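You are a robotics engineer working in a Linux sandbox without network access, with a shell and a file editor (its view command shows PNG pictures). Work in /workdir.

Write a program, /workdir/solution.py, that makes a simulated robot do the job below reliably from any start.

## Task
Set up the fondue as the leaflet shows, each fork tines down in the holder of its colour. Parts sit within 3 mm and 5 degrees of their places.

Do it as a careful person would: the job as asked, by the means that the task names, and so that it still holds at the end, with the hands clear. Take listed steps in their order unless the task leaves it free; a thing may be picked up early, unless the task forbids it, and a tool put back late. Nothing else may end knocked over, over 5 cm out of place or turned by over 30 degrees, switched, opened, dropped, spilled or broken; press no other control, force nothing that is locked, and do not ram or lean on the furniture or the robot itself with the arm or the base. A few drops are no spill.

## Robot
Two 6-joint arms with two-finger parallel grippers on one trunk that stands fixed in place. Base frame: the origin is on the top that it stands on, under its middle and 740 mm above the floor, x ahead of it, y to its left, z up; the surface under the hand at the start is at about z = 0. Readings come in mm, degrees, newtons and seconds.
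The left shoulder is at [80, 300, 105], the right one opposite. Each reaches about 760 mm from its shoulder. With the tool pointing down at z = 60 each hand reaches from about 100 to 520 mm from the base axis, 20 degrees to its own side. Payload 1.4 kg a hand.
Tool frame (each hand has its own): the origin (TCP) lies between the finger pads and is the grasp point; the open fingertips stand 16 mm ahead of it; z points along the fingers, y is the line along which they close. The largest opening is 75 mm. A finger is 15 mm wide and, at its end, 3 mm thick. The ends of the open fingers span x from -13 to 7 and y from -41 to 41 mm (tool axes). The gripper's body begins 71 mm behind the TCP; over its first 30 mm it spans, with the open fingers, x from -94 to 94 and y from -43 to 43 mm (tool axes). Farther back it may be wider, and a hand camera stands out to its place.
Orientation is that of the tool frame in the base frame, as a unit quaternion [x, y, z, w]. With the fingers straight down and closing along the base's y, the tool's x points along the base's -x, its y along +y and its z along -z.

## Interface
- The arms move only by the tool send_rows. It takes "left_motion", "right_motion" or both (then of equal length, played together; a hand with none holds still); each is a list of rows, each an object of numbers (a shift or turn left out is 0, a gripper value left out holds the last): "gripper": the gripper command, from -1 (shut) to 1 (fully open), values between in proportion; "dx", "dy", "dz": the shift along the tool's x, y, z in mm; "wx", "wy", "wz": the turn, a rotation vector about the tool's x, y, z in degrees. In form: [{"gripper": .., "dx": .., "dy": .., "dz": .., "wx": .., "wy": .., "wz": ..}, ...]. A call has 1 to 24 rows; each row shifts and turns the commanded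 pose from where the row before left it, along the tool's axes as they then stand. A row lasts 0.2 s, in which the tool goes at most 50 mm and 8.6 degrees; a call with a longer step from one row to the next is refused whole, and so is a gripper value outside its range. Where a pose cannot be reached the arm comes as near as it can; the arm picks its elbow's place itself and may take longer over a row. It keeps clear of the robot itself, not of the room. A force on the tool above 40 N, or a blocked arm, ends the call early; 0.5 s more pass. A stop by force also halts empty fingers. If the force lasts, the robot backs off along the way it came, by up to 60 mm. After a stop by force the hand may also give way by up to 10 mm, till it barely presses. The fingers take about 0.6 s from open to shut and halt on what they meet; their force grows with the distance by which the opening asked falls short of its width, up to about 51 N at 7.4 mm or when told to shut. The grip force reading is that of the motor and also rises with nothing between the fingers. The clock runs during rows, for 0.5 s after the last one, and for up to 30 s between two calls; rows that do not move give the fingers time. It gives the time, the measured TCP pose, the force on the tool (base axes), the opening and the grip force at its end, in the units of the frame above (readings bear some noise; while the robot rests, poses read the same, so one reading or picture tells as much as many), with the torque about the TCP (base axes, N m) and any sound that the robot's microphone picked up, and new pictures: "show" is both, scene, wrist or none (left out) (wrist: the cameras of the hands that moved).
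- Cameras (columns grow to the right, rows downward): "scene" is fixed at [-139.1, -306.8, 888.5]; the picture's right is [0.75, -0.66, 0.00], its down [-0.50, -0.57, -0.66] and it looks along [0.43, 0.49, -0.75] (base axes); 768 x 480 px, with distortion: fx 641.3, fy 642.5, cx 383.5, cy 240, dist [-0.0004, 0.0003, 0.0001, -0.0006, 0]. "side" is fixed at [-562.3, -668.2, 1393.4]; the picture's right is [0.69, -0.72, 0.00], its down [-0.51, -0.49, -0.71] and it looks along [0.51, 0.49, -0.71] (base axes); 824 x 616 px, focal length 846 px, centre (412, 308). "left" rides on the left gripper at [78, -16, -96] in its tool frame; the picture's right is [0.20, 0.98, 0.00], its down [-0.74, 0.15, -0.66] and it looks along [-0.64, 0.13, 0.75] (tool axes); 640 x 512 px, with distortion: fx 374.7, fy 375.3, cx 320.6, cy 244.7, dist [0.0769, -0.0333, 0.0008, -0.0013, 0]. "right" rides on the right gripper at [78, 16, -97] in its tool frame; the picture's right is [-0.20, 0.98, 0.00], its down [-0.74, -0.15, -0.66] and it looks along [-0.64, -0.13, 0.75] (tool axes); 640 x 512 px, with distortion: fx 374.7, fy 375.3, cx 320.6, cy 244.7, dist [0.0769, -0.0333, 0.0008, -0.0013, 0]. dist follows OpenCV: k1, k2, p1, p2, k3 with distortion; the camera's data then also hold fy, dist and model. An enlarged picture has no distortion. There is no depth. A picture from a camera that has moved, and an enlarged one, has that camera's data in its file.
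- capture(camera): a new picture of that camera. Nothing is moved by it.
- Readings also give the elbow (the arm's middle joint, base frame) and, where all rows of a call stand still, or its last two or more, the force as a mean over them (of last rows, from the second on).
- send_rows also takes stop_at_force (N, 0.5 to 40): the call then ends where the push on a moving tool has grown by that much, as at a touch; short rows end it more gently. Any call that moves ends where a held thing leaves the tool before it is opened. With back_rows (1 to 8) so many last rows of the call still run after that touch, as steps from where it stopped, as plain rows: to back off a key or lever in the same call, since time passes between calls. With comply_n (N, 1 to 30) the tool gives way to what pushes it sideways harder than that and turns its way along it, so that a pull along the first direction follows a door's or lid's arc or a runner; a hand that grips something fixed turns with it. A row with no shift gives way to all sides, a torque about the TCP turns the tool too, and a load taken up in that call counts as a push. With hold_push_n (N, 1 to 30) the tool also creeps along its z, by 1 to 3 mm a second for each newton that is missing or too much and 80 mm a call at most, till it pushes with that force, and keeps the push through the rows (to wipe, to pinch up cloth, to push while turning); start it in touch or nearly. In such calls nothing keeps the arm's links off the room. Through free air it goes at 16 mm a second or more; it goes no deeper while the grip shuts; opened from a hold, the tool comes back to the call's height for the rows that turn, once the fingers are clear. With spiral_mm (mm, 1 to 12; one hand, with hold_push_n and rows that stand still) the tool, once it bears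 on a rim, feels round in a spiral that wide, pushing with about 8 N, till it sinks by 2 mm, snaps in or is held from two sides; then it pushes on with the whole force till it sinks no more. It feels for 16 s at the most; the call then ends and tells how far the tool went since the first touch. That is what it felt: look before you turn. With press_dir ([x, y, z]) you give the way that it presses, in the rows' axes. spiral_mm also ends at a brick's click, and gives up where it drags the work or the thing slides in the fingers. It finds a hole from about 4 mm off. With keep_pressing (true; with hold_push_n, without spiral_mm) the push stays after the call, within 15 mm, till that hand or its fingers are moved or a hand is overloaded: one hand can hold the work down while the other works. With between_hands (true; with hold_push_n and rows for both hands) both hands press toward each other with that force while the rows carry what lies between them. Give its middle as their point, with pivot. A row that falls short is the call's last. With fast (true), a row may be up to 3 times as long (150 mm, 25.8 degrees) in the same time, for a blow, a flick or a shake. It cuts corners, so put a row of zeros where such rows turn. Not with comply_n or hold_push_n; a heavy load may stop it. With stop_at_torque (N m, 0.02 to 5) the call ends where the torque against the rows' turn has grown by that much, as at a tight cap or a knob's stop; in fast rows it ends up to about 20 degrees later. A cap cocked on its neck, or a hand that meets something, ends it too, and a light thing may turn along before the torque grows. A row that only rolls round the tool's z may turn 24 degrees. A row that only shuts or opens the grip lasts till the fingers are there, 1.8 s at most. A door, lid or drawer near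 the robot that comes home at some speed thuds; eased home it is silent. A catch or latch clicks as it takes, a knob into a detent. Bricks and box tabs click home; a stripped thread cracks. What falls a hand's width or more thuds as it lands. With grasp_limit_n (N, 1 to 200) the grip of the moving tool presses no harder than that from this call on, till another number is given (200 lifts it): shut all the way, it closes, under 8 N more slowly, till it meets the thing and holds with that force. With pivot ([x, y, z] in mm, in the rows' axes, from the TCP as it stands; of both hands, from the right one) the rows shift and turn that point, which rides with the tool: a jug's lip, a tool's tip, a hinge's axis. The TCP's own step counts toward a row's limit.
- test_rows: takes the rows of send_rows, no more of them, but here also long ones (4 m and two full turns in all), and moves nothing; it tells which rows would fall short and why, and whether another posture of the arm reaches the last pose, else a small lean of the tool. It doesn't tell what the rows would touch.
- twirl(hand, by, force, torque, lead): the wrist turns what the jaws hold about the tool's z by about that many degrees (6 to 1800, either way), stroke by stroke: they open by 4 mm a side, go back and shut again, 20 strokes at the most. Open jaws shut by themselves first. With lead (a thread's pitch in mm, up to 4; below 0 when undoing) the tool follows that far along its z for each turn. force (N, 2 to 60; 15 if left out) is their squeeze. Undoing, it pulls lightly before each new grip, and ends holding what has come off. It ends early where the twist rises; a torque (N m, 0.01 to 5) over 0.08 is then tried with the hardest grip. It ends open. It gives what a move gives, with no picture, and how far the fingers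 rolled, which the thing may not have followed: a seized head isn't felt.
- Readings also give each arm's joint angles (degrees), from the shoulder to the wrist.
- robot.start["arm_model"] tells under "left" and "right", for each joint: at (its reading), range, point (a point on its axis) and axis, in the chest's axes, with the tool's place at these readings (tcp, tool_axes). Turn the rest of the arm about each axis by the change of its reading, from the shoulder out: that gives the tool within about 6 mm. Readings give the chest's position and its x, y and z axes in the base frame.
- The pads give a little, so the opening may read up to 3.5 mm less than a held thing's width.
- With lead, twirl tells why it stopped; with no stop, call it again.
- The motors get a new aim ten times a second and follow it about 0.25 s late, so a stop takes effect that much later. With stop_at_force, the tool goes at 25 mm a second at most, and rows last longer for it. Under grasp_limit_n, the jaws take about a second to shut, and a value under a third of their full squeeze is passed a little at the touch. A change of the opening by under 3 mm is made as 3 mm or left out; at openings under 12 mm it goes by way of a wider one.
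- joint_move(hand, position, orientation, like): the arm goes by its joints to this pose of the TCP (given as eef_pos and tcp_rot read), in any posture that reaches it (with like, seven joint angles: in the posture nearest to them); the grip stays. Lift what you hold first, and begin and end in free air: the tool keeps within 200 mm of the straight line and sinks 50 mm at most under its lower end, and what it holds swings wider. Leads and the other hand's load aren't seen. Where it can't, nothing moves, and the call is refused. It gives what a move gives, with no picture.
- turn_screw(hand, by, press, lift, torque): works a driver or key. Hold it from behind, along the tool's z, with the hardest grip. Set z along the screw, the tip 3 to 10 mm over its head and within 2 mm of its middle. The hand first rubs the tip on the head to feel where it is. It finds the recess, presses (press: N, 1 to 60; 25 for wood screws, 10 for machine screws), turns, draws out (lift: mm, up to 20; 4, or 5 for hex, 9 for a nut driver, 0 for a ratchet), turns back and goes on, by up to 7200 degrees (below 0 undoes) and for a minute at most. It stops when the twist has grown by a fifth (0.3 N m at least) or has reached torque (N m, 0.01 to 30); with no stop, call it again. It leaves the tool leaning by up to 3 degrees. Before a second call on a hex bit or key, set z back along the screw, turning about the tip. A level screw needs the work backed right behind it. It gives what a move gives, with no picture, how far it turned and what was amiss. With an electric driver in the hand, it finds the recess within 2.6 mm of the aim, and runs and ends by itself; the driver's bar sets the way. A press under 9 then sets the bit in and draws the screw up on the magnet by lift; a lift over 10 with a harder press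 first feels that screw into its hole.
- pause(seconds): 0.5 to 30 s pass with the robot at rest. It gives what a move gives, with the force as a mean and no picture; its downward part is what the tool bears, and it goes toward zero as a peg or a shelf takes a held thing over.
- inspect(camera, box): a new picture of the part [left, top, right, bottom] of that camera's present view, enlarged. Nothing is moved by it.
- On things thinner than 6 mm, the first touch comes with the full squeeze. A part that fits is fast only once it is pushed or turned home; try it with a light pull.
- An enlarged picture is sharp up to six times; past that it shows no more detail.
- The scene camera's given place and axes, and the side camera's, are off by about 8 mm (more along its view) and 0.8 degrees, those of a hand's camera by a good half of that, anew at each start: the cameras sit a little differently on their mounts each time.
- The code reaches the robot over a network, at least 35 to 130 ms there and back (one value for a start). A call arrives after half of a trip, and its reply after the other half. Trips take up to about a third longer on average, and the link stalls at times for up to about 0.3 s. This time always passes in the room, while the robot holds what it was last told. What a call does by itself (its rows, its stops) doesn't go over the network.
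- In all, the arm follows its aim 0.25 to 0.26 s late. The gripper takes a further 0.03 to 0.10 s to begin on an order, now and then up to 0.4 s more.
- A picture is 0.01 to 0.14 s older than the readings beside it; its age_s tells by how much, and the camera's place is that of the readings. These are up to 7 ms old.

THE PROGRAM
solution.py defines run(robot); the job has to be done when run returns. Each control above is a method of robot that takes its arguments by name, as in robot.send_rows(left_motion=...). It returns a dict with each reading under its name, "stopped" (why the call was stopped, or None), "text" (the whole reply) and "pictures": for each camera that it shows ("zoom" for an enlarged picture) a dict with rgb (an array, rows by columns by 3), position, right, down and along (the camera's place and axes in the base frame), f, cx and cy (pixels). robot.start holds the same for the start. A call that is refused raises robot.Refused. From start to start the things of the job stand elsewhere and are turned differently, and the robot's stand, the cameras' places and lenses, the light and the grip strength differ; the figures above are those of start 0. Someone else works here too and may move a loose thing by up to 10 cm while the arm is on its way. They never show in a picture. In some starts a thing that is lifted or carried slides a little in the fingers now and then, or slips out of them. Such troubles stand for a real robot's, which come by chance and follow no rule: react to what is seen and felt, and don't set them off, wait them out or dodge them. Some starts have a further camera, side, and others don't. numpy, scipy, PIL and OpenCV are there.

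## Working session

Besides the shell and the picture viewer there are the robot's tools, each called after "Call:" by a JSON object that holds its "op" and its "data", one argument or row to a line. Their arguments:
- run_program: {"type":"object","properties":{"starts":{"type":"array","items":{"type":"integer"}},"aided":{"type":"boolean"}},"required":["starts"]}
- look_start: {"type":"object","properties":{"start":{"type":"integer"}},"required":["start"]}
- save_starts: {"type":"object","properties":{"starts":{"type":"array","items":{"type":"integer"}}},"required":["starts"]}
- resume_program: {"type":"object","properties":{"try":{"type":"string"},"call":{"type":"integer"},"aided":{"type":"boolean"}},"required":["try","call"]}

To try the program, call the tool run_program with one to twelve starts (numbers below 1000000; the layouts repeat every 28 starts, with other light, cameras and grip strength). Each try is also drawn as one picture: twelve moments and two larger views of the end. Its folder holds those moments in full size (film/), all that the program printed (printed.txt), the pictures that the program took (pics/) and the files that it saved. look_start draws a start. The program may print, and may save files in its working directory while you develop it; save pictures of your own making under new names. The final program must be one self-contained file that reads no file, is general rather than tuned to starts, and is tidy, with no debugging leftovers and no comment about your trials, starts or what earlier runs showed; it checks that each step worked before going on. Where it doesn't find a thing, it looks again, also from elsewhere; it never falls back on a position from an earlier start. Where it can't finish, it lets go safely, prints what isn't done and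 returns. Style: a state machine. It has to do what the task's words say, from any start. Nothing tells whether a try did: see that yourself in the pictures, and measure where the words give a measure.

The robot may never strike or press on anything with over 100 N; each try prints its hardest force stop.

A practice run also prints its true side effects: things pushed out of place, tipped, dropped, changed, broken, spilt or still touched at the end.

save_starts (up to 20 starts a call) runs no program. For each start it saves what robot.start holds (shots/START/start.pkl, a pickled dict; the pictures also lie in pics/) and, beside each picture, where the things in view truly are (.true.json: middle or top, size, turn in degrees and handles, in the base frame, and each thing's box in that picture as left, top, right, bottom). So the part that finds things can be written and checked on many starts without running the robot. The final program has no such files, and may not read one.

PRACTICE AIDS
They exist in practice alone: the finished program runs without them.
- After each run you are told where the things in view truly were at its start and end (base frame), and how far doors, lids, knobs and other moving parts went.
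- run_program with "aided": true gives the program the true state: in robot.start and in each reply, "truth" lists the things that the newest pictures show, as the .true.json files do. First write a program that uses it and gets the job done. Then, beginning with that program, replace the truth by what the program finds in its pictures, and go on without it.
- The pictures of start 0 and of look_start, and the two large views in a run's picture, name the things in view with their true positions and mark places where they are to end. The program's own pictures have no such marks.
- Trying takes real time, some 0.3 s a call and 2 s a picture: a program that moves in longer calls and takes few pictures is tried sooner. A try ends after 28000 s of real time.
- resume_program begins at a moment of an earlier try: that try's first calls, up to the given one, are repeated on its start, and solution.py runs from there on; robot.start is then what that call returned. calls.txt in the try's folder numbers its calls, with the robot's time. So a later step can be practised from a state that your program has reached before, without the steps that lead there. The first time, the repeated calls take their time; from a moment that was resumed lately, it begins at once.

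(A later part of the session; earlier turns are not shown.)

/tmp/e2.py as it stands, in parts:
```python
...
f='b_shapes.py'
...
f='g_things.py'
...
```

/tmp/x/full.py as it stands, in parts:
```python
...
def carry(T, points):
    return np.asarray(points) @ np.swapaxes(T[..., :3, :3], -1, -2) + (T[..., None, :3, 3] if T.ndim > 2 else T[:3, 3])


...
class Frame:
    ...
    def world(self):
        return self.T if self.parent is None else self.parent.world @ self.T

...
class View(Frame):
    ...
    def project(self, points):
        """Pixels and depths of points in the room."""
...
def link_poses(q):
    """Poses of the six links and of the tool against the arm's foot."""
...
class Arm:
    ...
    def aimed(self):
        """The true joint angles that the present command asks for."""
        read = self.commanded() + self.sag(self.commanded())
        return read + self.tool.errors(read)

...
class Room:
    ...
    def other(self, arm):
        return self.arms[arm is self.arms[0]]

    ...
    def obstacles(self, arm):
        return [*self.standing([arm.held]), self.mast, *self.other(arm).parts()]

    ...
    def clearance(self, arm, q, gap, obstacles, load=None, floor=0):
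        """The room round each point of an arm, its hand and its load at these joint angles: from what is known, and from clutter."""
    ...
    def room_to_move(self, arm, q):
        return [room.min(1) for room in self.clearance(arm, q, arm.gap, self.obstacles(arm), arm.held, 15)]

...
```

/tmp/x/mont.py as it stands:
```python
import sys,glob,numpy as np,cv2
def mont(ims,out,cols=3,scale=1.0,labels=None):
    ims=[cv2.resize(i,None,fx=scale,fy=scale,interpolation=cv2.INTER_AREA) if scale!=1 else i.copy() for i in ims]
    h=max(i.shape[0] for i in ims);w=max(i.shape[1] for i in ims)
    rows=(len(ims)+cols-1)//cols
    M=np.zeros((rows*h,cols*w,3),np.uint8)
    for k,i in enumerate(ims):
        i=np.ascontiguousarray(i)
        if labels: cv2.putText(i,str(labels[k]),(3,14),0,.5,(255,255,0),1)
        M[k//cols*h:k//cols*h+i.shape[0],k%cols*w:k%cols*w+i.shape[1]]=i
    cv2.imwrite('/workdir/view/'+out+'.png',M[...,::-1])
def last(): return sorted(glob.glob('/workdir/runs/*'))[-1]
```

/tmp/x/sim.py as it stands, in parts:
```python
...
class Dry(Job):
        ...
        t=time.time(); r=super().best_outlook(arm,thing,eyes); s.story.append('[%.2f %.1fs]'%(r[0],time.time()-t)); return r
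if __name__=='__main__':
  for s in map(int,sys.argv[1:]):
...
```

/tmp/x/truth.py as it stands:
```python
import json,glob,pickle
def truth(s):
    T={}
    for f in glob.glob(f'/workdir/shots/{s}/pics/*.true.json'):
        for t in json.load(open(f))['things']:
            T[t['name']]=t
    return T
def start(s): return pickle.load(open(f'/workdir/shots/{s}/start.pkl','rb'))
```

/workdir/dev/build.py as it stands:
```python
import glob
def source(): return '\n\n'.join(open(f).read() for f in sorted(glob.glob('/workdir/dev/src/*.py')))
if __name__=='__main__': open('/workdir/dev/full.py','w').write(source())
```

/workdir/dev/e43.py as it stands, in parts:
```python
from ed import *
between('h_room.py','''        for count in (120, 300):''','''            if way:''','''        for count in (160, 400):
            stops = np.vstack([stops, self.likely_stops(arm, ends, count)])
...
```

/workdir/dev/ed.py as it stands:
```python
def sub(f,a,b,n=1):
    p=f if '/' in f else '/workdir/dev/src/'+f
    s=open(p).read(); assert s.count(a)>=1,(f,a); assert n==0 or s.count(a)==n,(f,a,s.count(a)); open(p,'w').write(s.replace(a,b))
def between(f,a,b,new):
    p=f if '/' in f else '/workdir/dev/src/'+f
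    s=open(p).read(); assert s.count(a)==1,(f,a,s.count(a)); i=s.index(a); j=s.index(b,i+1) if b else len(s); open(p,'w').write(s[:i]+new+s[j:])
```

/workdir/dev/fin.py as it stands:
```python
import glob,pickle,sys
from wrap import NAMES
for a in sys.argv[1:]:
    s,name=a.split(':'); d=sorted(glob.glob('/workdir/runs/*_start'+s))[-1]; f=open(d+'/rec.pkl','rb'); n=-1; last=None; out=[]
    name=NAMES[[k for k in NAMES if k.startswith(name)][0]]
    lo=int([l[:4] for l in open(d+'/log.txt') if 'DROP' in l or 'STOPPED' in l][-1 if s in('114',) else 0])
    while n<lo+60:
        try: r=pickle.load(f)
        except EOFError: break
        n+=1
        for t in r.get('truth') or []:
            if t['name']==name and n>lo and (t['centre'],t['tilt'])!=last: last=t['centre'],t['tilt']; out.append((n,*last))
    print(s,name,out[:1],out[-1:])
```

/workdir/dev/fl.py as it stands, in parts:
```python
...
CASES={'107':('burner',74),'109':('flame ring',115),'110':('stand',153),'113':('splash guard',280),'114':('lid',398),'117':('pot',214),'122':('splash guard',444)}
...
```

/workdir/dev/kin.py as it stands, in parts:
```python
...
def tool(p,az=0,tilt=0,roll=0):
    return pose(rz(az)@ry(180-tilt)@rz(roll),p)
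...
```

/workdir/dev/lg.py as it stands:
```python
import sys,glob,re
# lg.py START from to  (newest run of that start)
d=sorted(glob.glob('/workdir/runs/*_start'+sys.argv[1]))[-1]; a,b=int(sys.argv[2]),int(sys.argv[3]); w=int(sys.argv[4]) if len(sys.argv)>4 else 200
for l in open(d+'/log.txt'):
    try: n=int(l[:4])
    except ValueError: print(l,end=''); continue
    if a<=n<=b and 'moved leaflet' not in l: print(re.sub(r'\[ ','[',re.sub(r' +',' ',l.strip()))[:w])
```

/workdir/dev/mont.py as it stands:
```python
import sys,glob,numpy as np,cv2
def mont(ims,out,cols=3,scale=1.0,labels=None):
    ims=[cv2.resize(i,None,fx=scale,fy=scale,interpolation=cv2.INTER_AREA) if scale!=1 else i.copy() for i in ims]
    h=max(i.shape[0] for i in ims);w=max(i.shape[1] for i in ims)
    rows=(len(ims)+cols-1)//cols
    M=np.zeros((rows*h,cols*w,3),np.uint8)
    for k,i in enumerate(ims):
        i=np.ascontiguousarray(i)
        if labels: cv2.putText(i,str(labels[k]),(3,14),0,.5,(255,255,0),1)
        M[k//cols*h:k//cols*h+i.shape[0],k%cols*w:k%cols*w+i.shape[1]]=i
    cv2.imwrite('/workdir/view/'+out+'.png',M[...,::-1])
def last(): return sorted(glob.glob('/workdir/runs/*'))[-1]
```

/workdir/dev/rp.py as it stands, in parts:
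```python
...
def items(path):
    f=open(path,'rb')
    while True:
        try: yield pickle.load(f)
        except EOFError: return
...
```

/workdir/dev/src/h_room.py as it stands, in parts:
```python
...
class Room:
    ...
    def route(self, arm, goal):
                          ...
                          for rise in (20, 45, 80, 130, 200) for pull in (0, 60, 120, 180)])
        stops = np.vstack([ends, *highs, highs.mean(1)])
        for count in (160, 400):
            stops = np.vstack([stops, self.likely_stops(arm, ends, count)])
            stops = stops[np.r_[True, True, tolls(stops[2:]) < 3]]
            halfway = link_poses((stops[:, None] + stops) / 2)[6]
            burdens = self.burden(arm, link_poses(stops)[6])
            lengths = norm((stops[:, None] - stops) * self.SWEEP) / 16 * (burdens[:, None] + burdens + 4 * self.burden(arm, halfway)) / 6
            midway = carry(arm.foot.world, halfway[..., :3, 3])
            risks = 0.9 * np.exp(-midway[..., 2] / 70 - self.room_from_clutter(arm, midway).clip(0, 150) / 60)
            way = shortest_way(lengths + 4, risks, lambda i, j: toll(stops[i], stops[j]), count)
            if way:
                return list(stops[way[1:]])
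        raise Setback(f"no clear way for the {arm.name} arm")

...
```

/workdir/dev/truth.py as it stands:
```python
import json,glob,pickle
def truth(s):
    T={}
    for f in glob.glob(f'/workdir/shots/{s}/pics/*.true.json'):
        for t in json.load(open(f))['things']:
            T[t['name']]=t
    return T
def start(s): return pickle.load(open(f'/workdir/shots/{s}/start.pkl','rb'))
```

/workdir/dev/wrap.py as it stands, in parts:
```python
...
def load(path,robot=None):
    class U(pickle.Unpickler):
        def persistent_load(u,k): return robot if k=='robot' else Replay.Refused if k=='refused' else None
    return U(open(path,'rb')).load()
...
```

```bash
cd /workdir/dev; export OMP_NUM_THREADS=1 OPENBLAS_NUM_THREADS=1; unset SRC; cat > nr.py <<'E'
import sim,sys,traceback
from sim import *
old=Dry.route
def route(s,arm,goal):
    try: return old(s,arm,goal)
    except Setback:
        ends=np.array([arm.aimed(),goal]); print('FAIL',arm.name,arm.held and arm.held.name,[f.name for f in traceback.extract_stack()][2:-1],ends.round(),link_poses(ends)[6][:,:3,3]+arm.foot.world[:3,3],s.room_to_move(arm,ends),'other',s.other(arm).tool.read.round(),s.other(arm).tool.world[:3,3])
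        for o in s.obstacles(arm):
            r=s.clearance(arm,ends,arm.gap,[o],arm.held,-100)[0].min(1)
            if r.min()<20: print('   ',getattr(o,'name',None) or o.shape.high,r)
        raise
Dry.route=route
src=open('sim.py').read(); exec(src[src.index("if __name__"):].replace("if __name__=='__main__':","if 1:"))
E
(python nr.py 6 > /tmp/s3.txt 2>&1 &  python nr.py 18 > /tmp/s4.txt 2>&1; wait); cat /tmp/s3.txt /tmp/s4.txt | grep -v "bur:" | cut -c1-250
```

```text
FAIL left green fork ['run', 'place', 'put', 'put', 'go'] [[-59. -16. 132.   0. -39. -48.]
 [ -2.  -3.  85.  73.  -4.  -9.]] [[327.9   15.97 183.02]
 [363.08 296.85 229.15]] [array([34.82, 24.  ]), array([49.19, 84.55])] other [-10. -25.  85.  74.  -0.  -0.] [ 286.2  -339.47  317.28]
Setback in place: no clear way for the left arm
The fondue is set up.
FAIL left green fork ['run', 'place', 'put', 'put', 'go'] [[-52. -18. 112.  22. -13.   9.]
 [  7. -10.  91.  74.   0.   0.]] [[326.91  25.93 255.57]
 [327.98 330.32 229.15]] [array([34.82, 24.  ]), array([76.84, 82.33])] other [-10. -25.  85.  74.  -0.  -0.] [ 286.2  -339.47  317.28]
Setback in place: no clear way for the left arm
The fondue is set up.
```

```bash
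cd /workdir/dev; export OMP_NUM_THREADS=1 OPENBLAS_NUM_THREADS=1; cat q12.py | head -30; python - <<'E'
from ed import *
sub('h_room.py',"midway = carry(arm.foot.world, halfway[..., :3, 3])","midway = (arm.foot.world @ halfway @ (arm.held.T if arm.held else np.eye(4)))[..., :3, 3]")
E
python build.py;  (python nr.py 6 > /tmp/s3.txt 2>&1 &  python nr.py 18 > /tmp/s4.txt 2>&1; wait); cat /tmp/s3.txt /tmp/s4.txt | sed 's/bur.*|//' | cut -c1-250
```

```text
"""q12.py RUN thing [pic]: routes of carried things from snaps"""
import glob,sys,time
from wrap import *
from mont import mont
class Done(Exception): pass
ims=[];lab=[];stats=[]
for d in sorted(glob.glob('/workdir/runs/%s_start*'%sys.argv[1])):
  seen=set()
  for p in sorted(glob.glob(d+'/snap/*_place.pkl')+glob.glob(d+'/snap/*_set_down.pkl')):
    J=load(p); t=J.thing
    if not any(w in t.name for w in sys.argv[2].split(',')) or (t,p[-8:]) in seen: continue
    seen.add((t,p[-8:])); Log.f=open('/dev/null','w'); arm=J.arm
    for a in J.arms: a.dazzled=False
    if 'place' in p: goal=J.target(t)@J.spin; depth=t.depth
    else:
        if t in J.forks: t.face(-UP)
        goal=J.best_spot(arm,t,J.present_grip(arm)); depth=0
        if goal is None: continue
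    o=J.other(arm); o.tool.read=np.array([10*o.side,-25,85,75,0,0.]); o.tool.correct(0)
    q=arm.angles(up(depth+HOVER)@goal@inv(t.T)); t0=time.time()
    try: stops=[arm.aimed(),*J.route(arm,q)]
    except Setback as e: print(p,e); continue
    path=np.vstack([np.linspace(a,b,int(np.abs(b-a)@J.SWEEP/16)+2) for a,b in chain(stops)])
    T=arm.foot.world@link_poses(path)[6]@t.T; low=carry(T,t.shape.surface)[...,2].min(1); tilt=angle_between(T[:,:3,2],UP); room,cl=J.room_to_move(arm,path)
    stats.append((low.max(),low.mean(),tilt.max(),len(path),time.time()-t0,cl.min(),(cl<0).sum()))
    if len(sys.argv)>3 and (sys.argv[3]=="pic" or (cl<0).sum()>5):
        print(d[-3:],p.split('_')[-1][:3],arm.name[0],len(stops),np.round(stats[-1]))
        im=np.zeros((*TABLE_SIZE,3),np.uint8); im[J.openness>0]=110; im[J.bare.reshape(TABLE_SIZE)]=200
        im=cv2.resize(im[::-1,::-1],None,fx=8,fy=8,interpolation=cv2.INTER_NEAREST)
        px=lambda P:(int((780+10-P[1])*.4),int((700+10-P[0])*.4))
The fondue is set up.
6  274 1579 102 46s route 25 max 2 [(1, 8), (2, 18), (3, 7), (4, 4)] {}
The fondue is set up.
18  327 2146 124 34s route 13 max 1 [(1, 33), (2, 13), (3, 6), (4, 2), (5, 2)] {}
```

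```bash
cd /workdir/dev; cp -r src old/src_v11; cp full.py ../solution.py
```

```text
(no output)
```

Call:
{"op": "run_program", "data": {
  "starts": [342,354]
}}

```text
start 342: the program ran to its end; ended at 1030 s after 720 calls; force stops 0; side effects: none; picture: runs/021_start342/film.png
truly, at the start (base frame, mm): fondue slate middle [378.0, 214.0, 34.0], turned 83.0 degrees; blue fondue fork middle [440.0, -11.0, 15.0], turned -15.0 degrees; yellow fondue fork middle [370.0, 8.0, 15.0], turned -15.0 degrees; green fondue fork middle [474.0, -20.0, 15.0], turned -15.0 degrees; white fondue fork middle [405.0, -2.0, 15.0], turned -15.0 degrees; fondue burner middle [400.0, 384.0, 16.0], turned -101.0 degrees; flame ring middle [348.0, 507.0, 6.0], turned -119.0 degrees; pot stand middle [537.0, 427.0, 36.0], turned -70.0 degrees; fondue pot middle [602.0, -53.0, 28.0], turned -90.0 degrees; splash guard middle [501.0, -188.0, 12.0], turned -93.0 degrees; fondue lid middle [232.0, -66.0, 15.0], turned 26.0 degrees; new cone middle [288.0, -286.0, 17.0], turned -90.0 degrees; crank nut middle [236.0, -406.0, 125.0], turned -90.0 degrees; bridge bar middle [236.0, -406.0, 93.0], turned -90.0 degrees; leaflet middle [444.0, -496.0, 133.0], turned -109.0 degrees; coffee mill middle [236.0, -406.0, 63.0], turned -90.0 degrees
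truly, at the end (base frame, mm): fondue slate middle [378.0, 214.0, 34.0], turned 83.0 degrees; blue fondue fork middle [443.0, 293.0, 92.0], turned 21.0 degrees; yellow fondue fork middle [407.0, 298.0, 93.0], turned 55.0 degrees; green fondue fork middle [369.0, 302.0, 93.0], turned 31.0 degrees; white fondue fork middle [328.0, 300.0, 92.0], turned 121.0 degrees; fondue burner middle [375.0, 190.0, 30.0], turned -122.0 degrees; flame ring middle [375.0, 190.0, 43.0], turned 173.0 degrees; pot stand middle [376.0, 190.0, 50.0], turned -37.0 degrees; fondue pot middle [375.0, 190.0, 106.0], turned -96.0 degrees; splash guard middle [375.0, 190.0, 139.0], turned 142.0 degrees; fondue lid middle [375.0, 190.0, 161.0], turned 65.0 degrees; crank nut middle [236.0, -406.0, 125.0], turned -90.0 degrees; mill crank middle [196.0, -406.0, 121.0], turned -180.0 degrees; bridge bar middle [236.0, -406.0, 93.0], turned -90.0 degrees; coffee mill middle [236.0, -406.0, 63.0], turned -90.0 degrees; new cone middle [288.0, -286.0, 17.0], turned -90.0 degrees
Setback in review: no clear way for the left arm
The fondue is set up.

start 354: the program ran to its end; ended at 1035 s after 797 calls; force stops 0; side effects: none; picture: runs/021_start354/film.png
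truly, at the start (base frame, mm): fondue slate middle [340.0, 247.0, 34.0], turned 81.0 degrees; blue fondue fork middle [351.0, -13.0, 15.0], turned 7.0 degrees; yellow fondue fork middle [280.0, -22.0, 15.0], turned 7.0 degrees; green fondue fork middle [387.0, -9.0, 15.0], turned 7.0 degrees; white fondue fork middle [315.0, -18.0, 15.0], turned 7.0 degrees; fondue burner middle [237.0, 508.0, 16.0], turned -56.0 degrees; flame ring middle [355.0, 420.0, 6.0], turned -38.0 degrees; pot stand middle [537.0, 427.0, 36.0], turned -70.0 degrees; fondue pot middle [591.0, -64.0, 28.0], turned -90.0 degrees; splash guard middle [522.0, -188.0, 12.0], turned -90.0 degrees; fondue lid middle [312.0, -192.0, 15.0], turned -43.0 degrees; new cone middle [288.0, -286.0, 17.0], turned -90.0 degrees; crank nut middle [236.0, -406.0, 125.0], turned -90.0 degrees; bridge bar middle [236.0, -406.0, 93.0], turned -90.0 degrees; leaflet middle [444.0, -496.0, 133.0], turned -109.0 degrees; coffee mill middle [236.0, -406.0, 63.0], turned -90.0 degrees
truly, at the end (base frame, mm): fondue slate middle [340.0, 247.0, 34.0], turned 81.0 degrees; blue fondue fork middle [411.0, 322.0, 93.0], turned -20.0 degrees; yellow fondue fork middle [373.0, 328.0, 93.0], turned -21.0 degrees; green fondue fork middle [332.0, 328.0, 93.0], turned 163.0 degrees; white fondue fork middle [299.0, 339.0, 92.0], turned -39.0 degrees; fondue burner middle [336.0, 222.0, 30.0], turned -140.0 degrees; flame ring middle [336.0, 221.0, 43.0], turned -53.0 degrees; pot stand middle [336.0, 222.0, 50.0], turned -39.0 degrees; fondue pot middle [337.0, 222.0, 106.0], turned -98.0 degrees; splash guard middle [337.0, 222.0, 139.0], turned 142.0 degrees; fondue lid middle [337.0, 222.0, 161.0], turned 9.0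 degrees; crank nut middle [236.0, -406.0, 125.0], turned -90.0 degrees; mill crank middle [196.0, -406.0, 121.0], turned -180.0 degrees; bridge bar middle [236.0, -406.0, 93.0], turned -90.0 degrees; coffee mill middle [236.0, -406.0, 63.0], turned -90.0 degrees; new cone middle [288.0, -286.0, 17.0], turned -90.0 degrees
Setback in check: the pot does not sit right
The fondue is set up.
```

```bash
cd /workdir/dev; ls ../runs/021_start342 ../runs/021_start342/film | tr '\n' ' '; echo; cat sl.py | head -30; python sl.py 2>&1 | cut -c1-250 | tail -30
```

```text
../runs/021_start342: calls.txt film film.png pics printed.txt solution.py  ../runs/021_start342/film: 00_0s.png 01_36s.png 02_80s.png 03_116s.png 04_164s.png 05_232s.png 06_360s.png 07_503s.png 08_663s.png 09_784s.png 10_919s.png 11_1030s.png 
import glob,pickle,sys,re,numpy as np
from wrap import NAMES
for d in sorted(glob.glob('/workdir/runs/01[2-9]_start*')+glob.glob('/workdir/runs/02*_start*')):
    L=open(d+'/log.txt').read().split('\n')
    for i,l in enumerate(L):
        if 'STOPPED' in l and 'held thing left' in l:
            n=int(l[:4]); g=[x for x in L[:i] if ' grasped True' in x][-1]; name=[x for x in L[:i] if '  grasp ' in x][-1].split(' grasp ')[1]
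            arm=name.split()[0]; thing=[k for k in NAMES if name[len(arm)+1:].startswith(k)][0]; n0=int(g[:4])
            f=open(d+'/rec.pkl','rb'); R=[]
            for k in range(n+25):
                try: r=pickle.load(f)
                except EOFError: break
                r.pop('pictures',None); R.append(r)
            after=[(t['centre'],t['tilt']) for r in R[n:] for t in r.get('truth') or [] if t['name']==NAMES[thing]]
            print(d[-12:],thing,arm,'dt %.1f'%(R[n]['time_s']-R[n0]['time_s']),'from',np.round(R[n0][arm+'_eef_pos']),'to',np.round(R[n][arm+'_eef_pos']),'gap',R[n][arm+'_finger_gap'],'landed',after[:1],after[3:4])
/015_start64 lid left dt 2.6 from [452. 305.  28.] to [458. 306.  64.] gap 0.0 landed [([459.0, 295.0, 15.0], 0)] [([459.0, 295.0, 15.0], 0)]
/015_start73 splash guard right dt 25.8 from [ 511. -181.   30.] to [212. 158.  66.] gap 0.0 landed [([226.0, 160.0, 12.0], 0)] [([226.0, 160.0, 12.0], 0)]
/015_start76 lid left dt 6.2 from [192. -90.  32.] to [258. -80. 143.] gap 0.0 landed [([228.0, -96.0, 15.0], 0)] [([228.0, -96.0, 15.0], 0)]
/015_start76 lid left dt 2.7 from [231. -89.  33.] to [235. -92.  67.] gap 0.0 landed [([234.0, -100.0, 15.0], 0)] [([234.0, -100.0, 15.0], 0)]
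/015_start77 pot right dt 8.7 from [564. -82.  57.] to [574. -80. 188.] gap 0.0 landed [([551.0, -99.0, 31.0], 3)] [([551.0, -99.0, 30.0], 3)]
016_start104 flame ring left dt 5.9 from [181. 449.  20.] to [244. 469. 100.] gap 0.0 landed [([219.0, 467.0, 6.0], 0)] [([219.0, 467.0, 6.0], 0)]
018_start114 burner left dt 14.7 from [344. 504.  28.] to [314. 237.  84.] gap 0.0 landed [([329.0, 244.0, 36.0], 13)] [([329.0, 244.0, 36.0], 13)]
/018_start80 splash guard left dt 2.9 from [ 322. -168.   51.] to [ 325. -175.   90.] gap 0.0 landed [([336.0, -170.0, 12.0], 0)] [([336.0, -170.0, 12.0], 0)]
Traceback (most recent call last):
  File "/workdir/dev/sl.py", line 4, in <module>
    L=open(d+'/log.txt').read().split('\n')
      ~~~~^^^^^^^^^^^^^^
FileNotFoundError: [Errno 2] No such file or directory: '/workdir/runs/019_start300/log.txt'
```

```bash
cd /workdir/dev; sed -i "s#^for d in sorted.*#for d in [p[:-8] for p in sorted(glob.glob('/workdir/runs/%s_start*/log.txt'%sys.argv[1]))]:#" sl.py; python sl.py 020 | cut -c1-250; cat drops.py fl.py; python lg.py 309 266 300 170 | cut -c1-170 | head -24
```

```text
020_start300 burner left dt 10.8 from [300. 390.  24.] to [395. 252.  61.] gap 0.0 landed [([397.0, 251.0, 30.0], 0)] [([397.0, 251.0, 30.0], 0)]
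020_start309 splash guard left dt 6.3 from [523.  10.  42.] to [523.  38. 104.] gap 0.0 landed [([539.0, 19.0, 12.0], 0)] [([539.0, 19.0, 12.0], 0)]
"""Practice only: lets things fall on purpose to exercise the recovery."""
import os,re
import wrap as W
from wrap import *
PLAN={
 107:[('burner',.5),('blue fork',.15)],
 109:[('flame ring',.85),('yellow fork',.5)],
 110:[('stand',.4),('green fork',.9)],
 111:[('pot',.3),('white fork',0)],
 113:[('splash guard',.85),('blue fork',.7)],
 114:[('lid',.8),('green fork',.3)],
 115:[('stand',.9),('yellow fork',1)],
 117:[('pot',.9),('white fork',.6)],
 119:[('flame ring',.4),('lid',.45),('blue fork',0)],
 122:[('burner',.9),('splash guard',.4),('white fork',.95)],
}
class Ex(W.Dev):
    plan={}
    def go(s,arm,goal):
        if not(arm.held and arm.held.name in s.plan): return super().go(arm,goal)
        share=s.plan.pop(arm.held.name); play=arm.play
        def part(commands,gap=None,**o):
            del arm.play
            n=int(share*len(commands))
            if n: play(commands[:n],gap,**o)
            Log.w('DROP',arm.held.name,'from',carry(arm.held.world,arm.held.shape.middle),'tilt %.0f'%angle_between(arm.held.world[:3,2],UP))
            arm.rest(3,min(arm.gap+25,75)); arm.rest(3); arm.rest(4,0)
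            raise Stopped('the held thing left the tool')
        arm.play=part
        return super().go(arm,goal)
def run(robot):
    m=re.search(r'start(\d+)',os.getcwd()); Ex.plan=dict(PLAN.get(int(m[1]),[])) if m else {}
    W.run(robot,Ex)
"""collects belief + picture at looks after the fall"""
import sys,pickle,copy
from rp import *
CASES={'107':('burner',74),'109':('flame ring',115),'110':('stand',153),'113':('splash guard',280),'114':('lid',398),'117':('pot',214),'122':('splash guard',444)}
if __name__=='__main__':
    s=sys.argv[1]; name,k=CASES[s]; out=[]
    def hook(J,arm,focus,v,R):
        if Log.n>k and not focus:
            t=R.truth[NAMES[name]]; b=R.truth['fondue slate']; off=carry(J.slate.world,(0,0,34))-b['centre']; c=t['centre']+off
            view=J.lastview
            if view.sees(c[None])[0] and len(out)<8:
                J.lastview=None; J.robot=None; J.troubles=None
                keep=[(a.calm,a.picture) for a in J.arms]
                for a in J.arms: del a.calm,a.picture; a.robot=None
                D=M.Job.__new__(M.Job); D.__dict__.update(J.__dict__)
                out.append(pickle.dumps((Log.n,D,view,arm.name,c,t['tilt'],t['yaw'])))
                J.robot=R
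                for a,(c_,p_) in zip(J.arms,keep): a.calm,a.picture=c_,p_
    replay('/workdir/runs/018_start'+s,k+70,False,hook); pickle.dump(out,open('/workdir/dev/fallen_%s.pkl'%s,'wb')); print(s,len(out))
266 363 app l z 25 err [-0.9 0.7 -1.6 0. 0.1 0.2] trim [-1.9 -2.9 -3. -0.3 0. -0.2] F [0. 0. 3.8]
267 364 app l z 25 err [-0.1 0.3 0.5 0. 0.1 0.1] trim [-2. -2.6 -2.6 -0.3 0.1 -0.1] F [1.2 -1.3 1.9]
268 366 grasped True gap 64.7
271 369 look l gap 64.7 splas 398/0.87 [0.2 -0.1 -0.6 0. 0.1 0.1]; err [-11.3 4. 0.3] tilt 1.3/1
271 369 PLACE splash guard
271 369 put left splash guard at [368.8 410. 127.4] q [19.9 -16.4 117.5 39.2 1.7 2.8]
272 372 STOPPED left stopped in row 4 (left hand): the held thing left the tool; the commanded pose is now the measured one [1.0, -2.0, 0.2]
272 372 SETBACK place Stopped stopped in row 4 (left hand): the held thing left the tool; the commanded pose is now the measured one
272 372 RECOVER splash guard
277 382 look l gap 0.0 slate 38/0.95; splas 159/0.94 found; err [-11.4 3.3 -0. ] tilt 0.0/0; serr [-14.1 2.2 0.4]
277 382 PICK splash guard
277 382 grasp left splash guard top tilt 40 at [525.1 31.4 33.7] q [-24.2 44.9 68.9 39.2 29.9 43.2]
282 394 look l gap 74.6 splas 346/0.89 [0.1 -1.2 -0.2 -0.1 -0. -0.4]; err [-11.2 2.4 -0.1] tilt 0.0/0
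283 395 app l z 36 err [2.2 0.4 -3.5 0.4 -0.5 -0.3] trim [1.5 0.2 -2.4 0.2 -0.3 -0.1] F [0.8 -0.1 3.4]
284 396 app l z 36 err [1.4 0.8 0.8 0.3 -0.7 -0.2] trim [2.4 0.8 -1.9 0.4 -0.6 -0.2] F [-9.5 3.6 -0.8]
285 397 app l z 36 err [0.6 0.6 0.6 0.1 -0.3 0.2] trim [2.8 1.2 -1.4 0.4 -0.7 -0.1] F [-5.8 2.1 -0.8]
287 398 look l gap 74.6 splas 429/0.88 [-0.2 -0.5 0.4 -0. -0. 0.6]; err [-11.3 2.3 -0.1] tilt 0.0/0
288 400 app l z 27 err [-0.7 0. -2.7 0.1 0.1 0. ] trim [1.9 0.8 -3.7 0.4 -0.6 -0.2] F [0.4 -0.3 1.8]
289 400 app l z 27 err [-0.1 -0. 0.8 0. -0.1 0.1] trim [1.8 0.8 -3.2 0.4 -0.6 -0.2] F [1.2 0. 2.6]
291 401 look l gap 74.6 splas 427/0.85 [0.1 -0.1 0.2 0. -0. 0.1]; err [-11.3 2.3 -0.1] tilt 0.0/0
292 402 app l z 24 err [-0.8 0.3 -0.8 0.1 0.1 0.1] trim [1.3 1. -4.3 0.4 -0.5 -0.1] F [-0.6 0.9 1.9]
293 403 app l z 24 err [-0.3 -0.4 2. -0. -0. -0. ] trim [1.1 0.7 -2.9 0.4 -0.5 -0.1] F [2.8 -0.5 3.4]
294 404 app l z 24 err [-0.6 -0. 1.8 0.1 0.1 0.1] trim [0.7 0.7 -1.7 0.5 -0.5 -0.1] F [-4.7 2.6 0.4]
295 405 app l z 24 err [-0.5 0.2 1.7 0.1 0.1 0.1] trim [0.4 0.8 -0.5 0.5 -0.4 -0. ] F [-5. 2. -0.5]
```

```bash
cd /workdir/dev; grep -h "DROP" ../runs/018_start{107,109,110,111,113,114,115,117,119,122}/log.txt | cut -c1-100; python fin.py 107:burner 109:flame 110:stand 113:splash 114:lid 117:pot 122:splash | cut -c1-200; ls -la fallen_*.pkl
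```

```text
  74   141 DROP burner from [322.1 226.8  83.3] tilt 3
 115   179 DROP flame ring from [343.9 212.9  74.2] tilt 1
 153   221 DROP stand from [462.8 285.9 141.9] tilt 9
 193   260 DROP pot from [ 501.2 -113.1  277.6] tilt 21
 910  1253 DROP white fork from [346.2  -1.6  51. ] tilt 87
 280   407 DROP splash guard from [414.1 353.6 278.2] tilt 20
 398   602 DROP lid from [300.7 172.1 206.7] tilt 4
 157   211 DROP stand from [444.4 266.  106.6] tilt 4
 574   737 DROP yellow fork from [387.9 -54.6 166.9] tilt 70
 214   314 DROP pot from [313.7 162.2 184.5] tilt 8
 136   231 DROP flame ring from [372.1 435.4 122.9] tilt 5
 553   766 DROP lid from [299.3  56.5 160.5] tilt 12
 638   885 DROP blue fork from [399.7 -31.8  44. ] tilt 87
  91   168 DROP burner from [481.9 537.3  74.7] tilt 4
 441   617 DROP splash guard from [534.3 260.4 137.6] tilt 1
107 fondue burner [] []
109 flame ring [(116, [338.0, 196.0, 38.0], 46)] [(116, [338.0, 196.0, 38.0], 46)]
110 pot stand [(154, [510.0, 437.0, 60.0], 88)] [(155, [451.0, 471.0, 44.0], 63)]
113 splash guard [(281, [469.0, 344.0, 21.0], 164)] [(281, [469.0, 344.0, 21.0], 164)]
114 fondue lid [(399, [341.0, 55.0, 17.0], 142)] [(400, [345.0, 53.0, 17.0], 142)]
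117 fondue pot [(215, [310.0, 193.0, 107.0], 27)] [(215, [310.0, 193.0, 107.0], 27)]
122 splash guard [(92, [466.0, 76.0, 12.0], 0)] [(92, [466.0, 76.0, 12.0], 0)]
-rw-r--r-- 1 agent agent 73463655 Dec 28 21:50 fallen_107.pkl
-rw-r--r-- 1 agent agent 45914574 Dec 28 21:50 fallen_109.pkl
-rw-r--r-- 1 agent agent 45914562 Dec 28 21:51 fallen_110.pkl
-rw-r--r-- 1 agent agent 73463303 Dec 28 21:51 fallen_113.pkl
-rw-r--r-- 1 agent agent 73463879 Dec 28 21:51 fallen_114.pkl
-rw-r--r-- 1 agent agent 18365840 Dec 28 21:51 fallen_117.pkl
-rw-r--r-- 1 agent agent 73465590 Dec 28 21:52 fallen_122.pkl
```

```bash
cd /workdir/dev; cat > fv.py <<'E'
import sys,pickle
from wrap import *
from mont import mont
from fl import CASES
ims=[];lab=[]
for s in sys.argv[1:]:
    L=pickle.load(open('fallen_%s.pkl'%s,'rb')); rows=[]
    for b in L:
        n,J,v,arm,c,tilt,yaw=pickle.loads(b); p,d=v.project(c[None]); rows.append((d[0],n,v,p[0],tilt,c))
    print(s,CASES[s],[(r[1],int(r[0])) for r in rows],rows[0][5],rows[0][4])
    for d,n,v,p,tilt,c in sorted(rows,key=lambda r:r[0])[:3]:
        h=int(95*v.f[0]/d); im=cv2.getRectSubPix(v.rgb,(2*h,2*h),tuple(map(float,p))); ims.append(cv2.resize((255*(im/255.)**.7).astype('uint8'),(200,200))); lab.append('%s %d'%(s,n))
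    while len(ims)%3: ims.append(ims[-1]*0); lab.append('')
mont(ims,'a',6,1,lab)
E
python fv.py 107 109 110 113 114 117 122
```

```text
107 ('burner', 74) [(82, 266), (85, 341), (94, 362), (97, 429), (101, 308), (115, 230), (126, 269), (130, 96)] [320.9 225.2  83.1] 3
109 ('flame ring', 115) [(142, 291), (151, 404), (154, 396), (158, 551), (183, 384)] [330.2 201.3  38.2] 46
110 ('stand', 153) [(162, 374), (167, 358), (170, 342), (189, 379), (212, 359)] [450.5 468.4  44.3] 63
113 ('splash guard', 280) [(289, 429), (292, 402), (295, 373), (301, 354), (313, 396), (316, 456), (332, 496), (342, 424)] [455.8 343.4  21.3] 164
114 ('lid', 398) [(406, 323), (410, 367), (417, 375), (426, 378), (433, 324), (444, 362), (452, 347), (456, 374)] [341.9  54.2  17.4] 142
117 ('pot', 214) [(238, 360), (263, 271)] [325.3 185.9 107.2] 27
122 ('splash guard', 444) [(450, 315), (455, 131), (459, 126), (465, 123), (470, 126), (473, 133), (478, 134), (483, 134)] [534.8 281.9  18.2] 7
```

View /workdir/view/a.png

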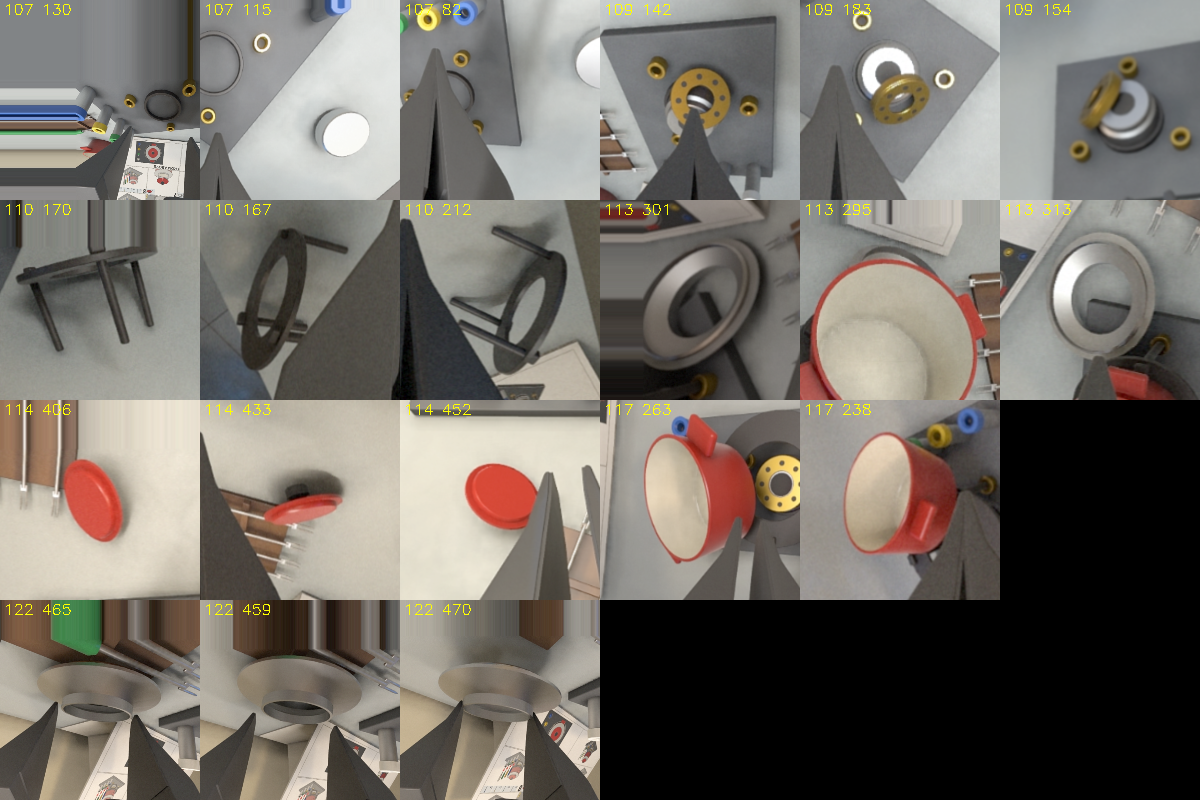

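```bash
cd /workdir/dev; sed -n 1,94p src/a_geom.py | grep -n "^def \|^import\|^from\|^[A-Z]" ; python - <<'E'
import pickle
from wrap import *
from mont import mont
ims=[]
for s,ns in(('107',(115,)),('113',(313,301)),('114',(406,452,433))):
    for b in pickle.load(open('fallen_%s.pkl'%s,'rb')):
        n,J,v,arm,c,tilt,yaw=pickle.loads(b)
        if n in ns:
            if s=='107': c=np.array([330,130,16.]); p=np.array([[0,0]]); 
            p,d=v.project(c[None])
            if s=='107':
                from rp import items
                T=[t for r in items('/workdir/runs/018_start107/rec.pkl') for t in r.get('truth') or [] if t['name']=='fondue burner'][-1]; print(T['centre'],T['tilt']); ims.append(cv2.resize(v.rgb,(400,400))); continue
            h=int((70 if s=='113' else 50)*v.f[0]/d[0]); im=cv2.getRectSubPix(v.rgb,(2*h,2*h),tuple(map(float,p[0]))); ims.append(cv2.resize((255*(im/255.)**.7).astype('uint8'),(400,400),interpolation=cv2.INTER_CUBIC))
mont(ims,'a',3)
E
```

```text
1:import collections
2:import contextlib
3:import functools
4:import itertools
6:import cv2
7:import numpy as np
8:from scipy import ndimage
9:from scipy.sparse.csgraph import dijkstra
10:from scipy.spatial import ConvexHull, KDTree
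11:from scipy.spatial.transform import Rotation
13:RAD = np.pi / 180
14:UP = np.array([0.0, 0.0, 1.0])
19:def pose(R=np.eye(3), p=(0, 0, 0)):
25:def at(x, y, z):
29:def up(height):
33:def about(axis, angle):
42:def rx(angle):
46:def ry(angle):
50:def rz(angle):
54:def turn(vector):
58:def turn_of(R):
62:def inv(T):
67:def tidy(T):
72:def carry(T, points):
76:def change(A, B):
81:def changed(T, step):
85:def apart(A, B, reach):
91:def lever(arm):
[315.0, 228.0, 83.0] 3
```

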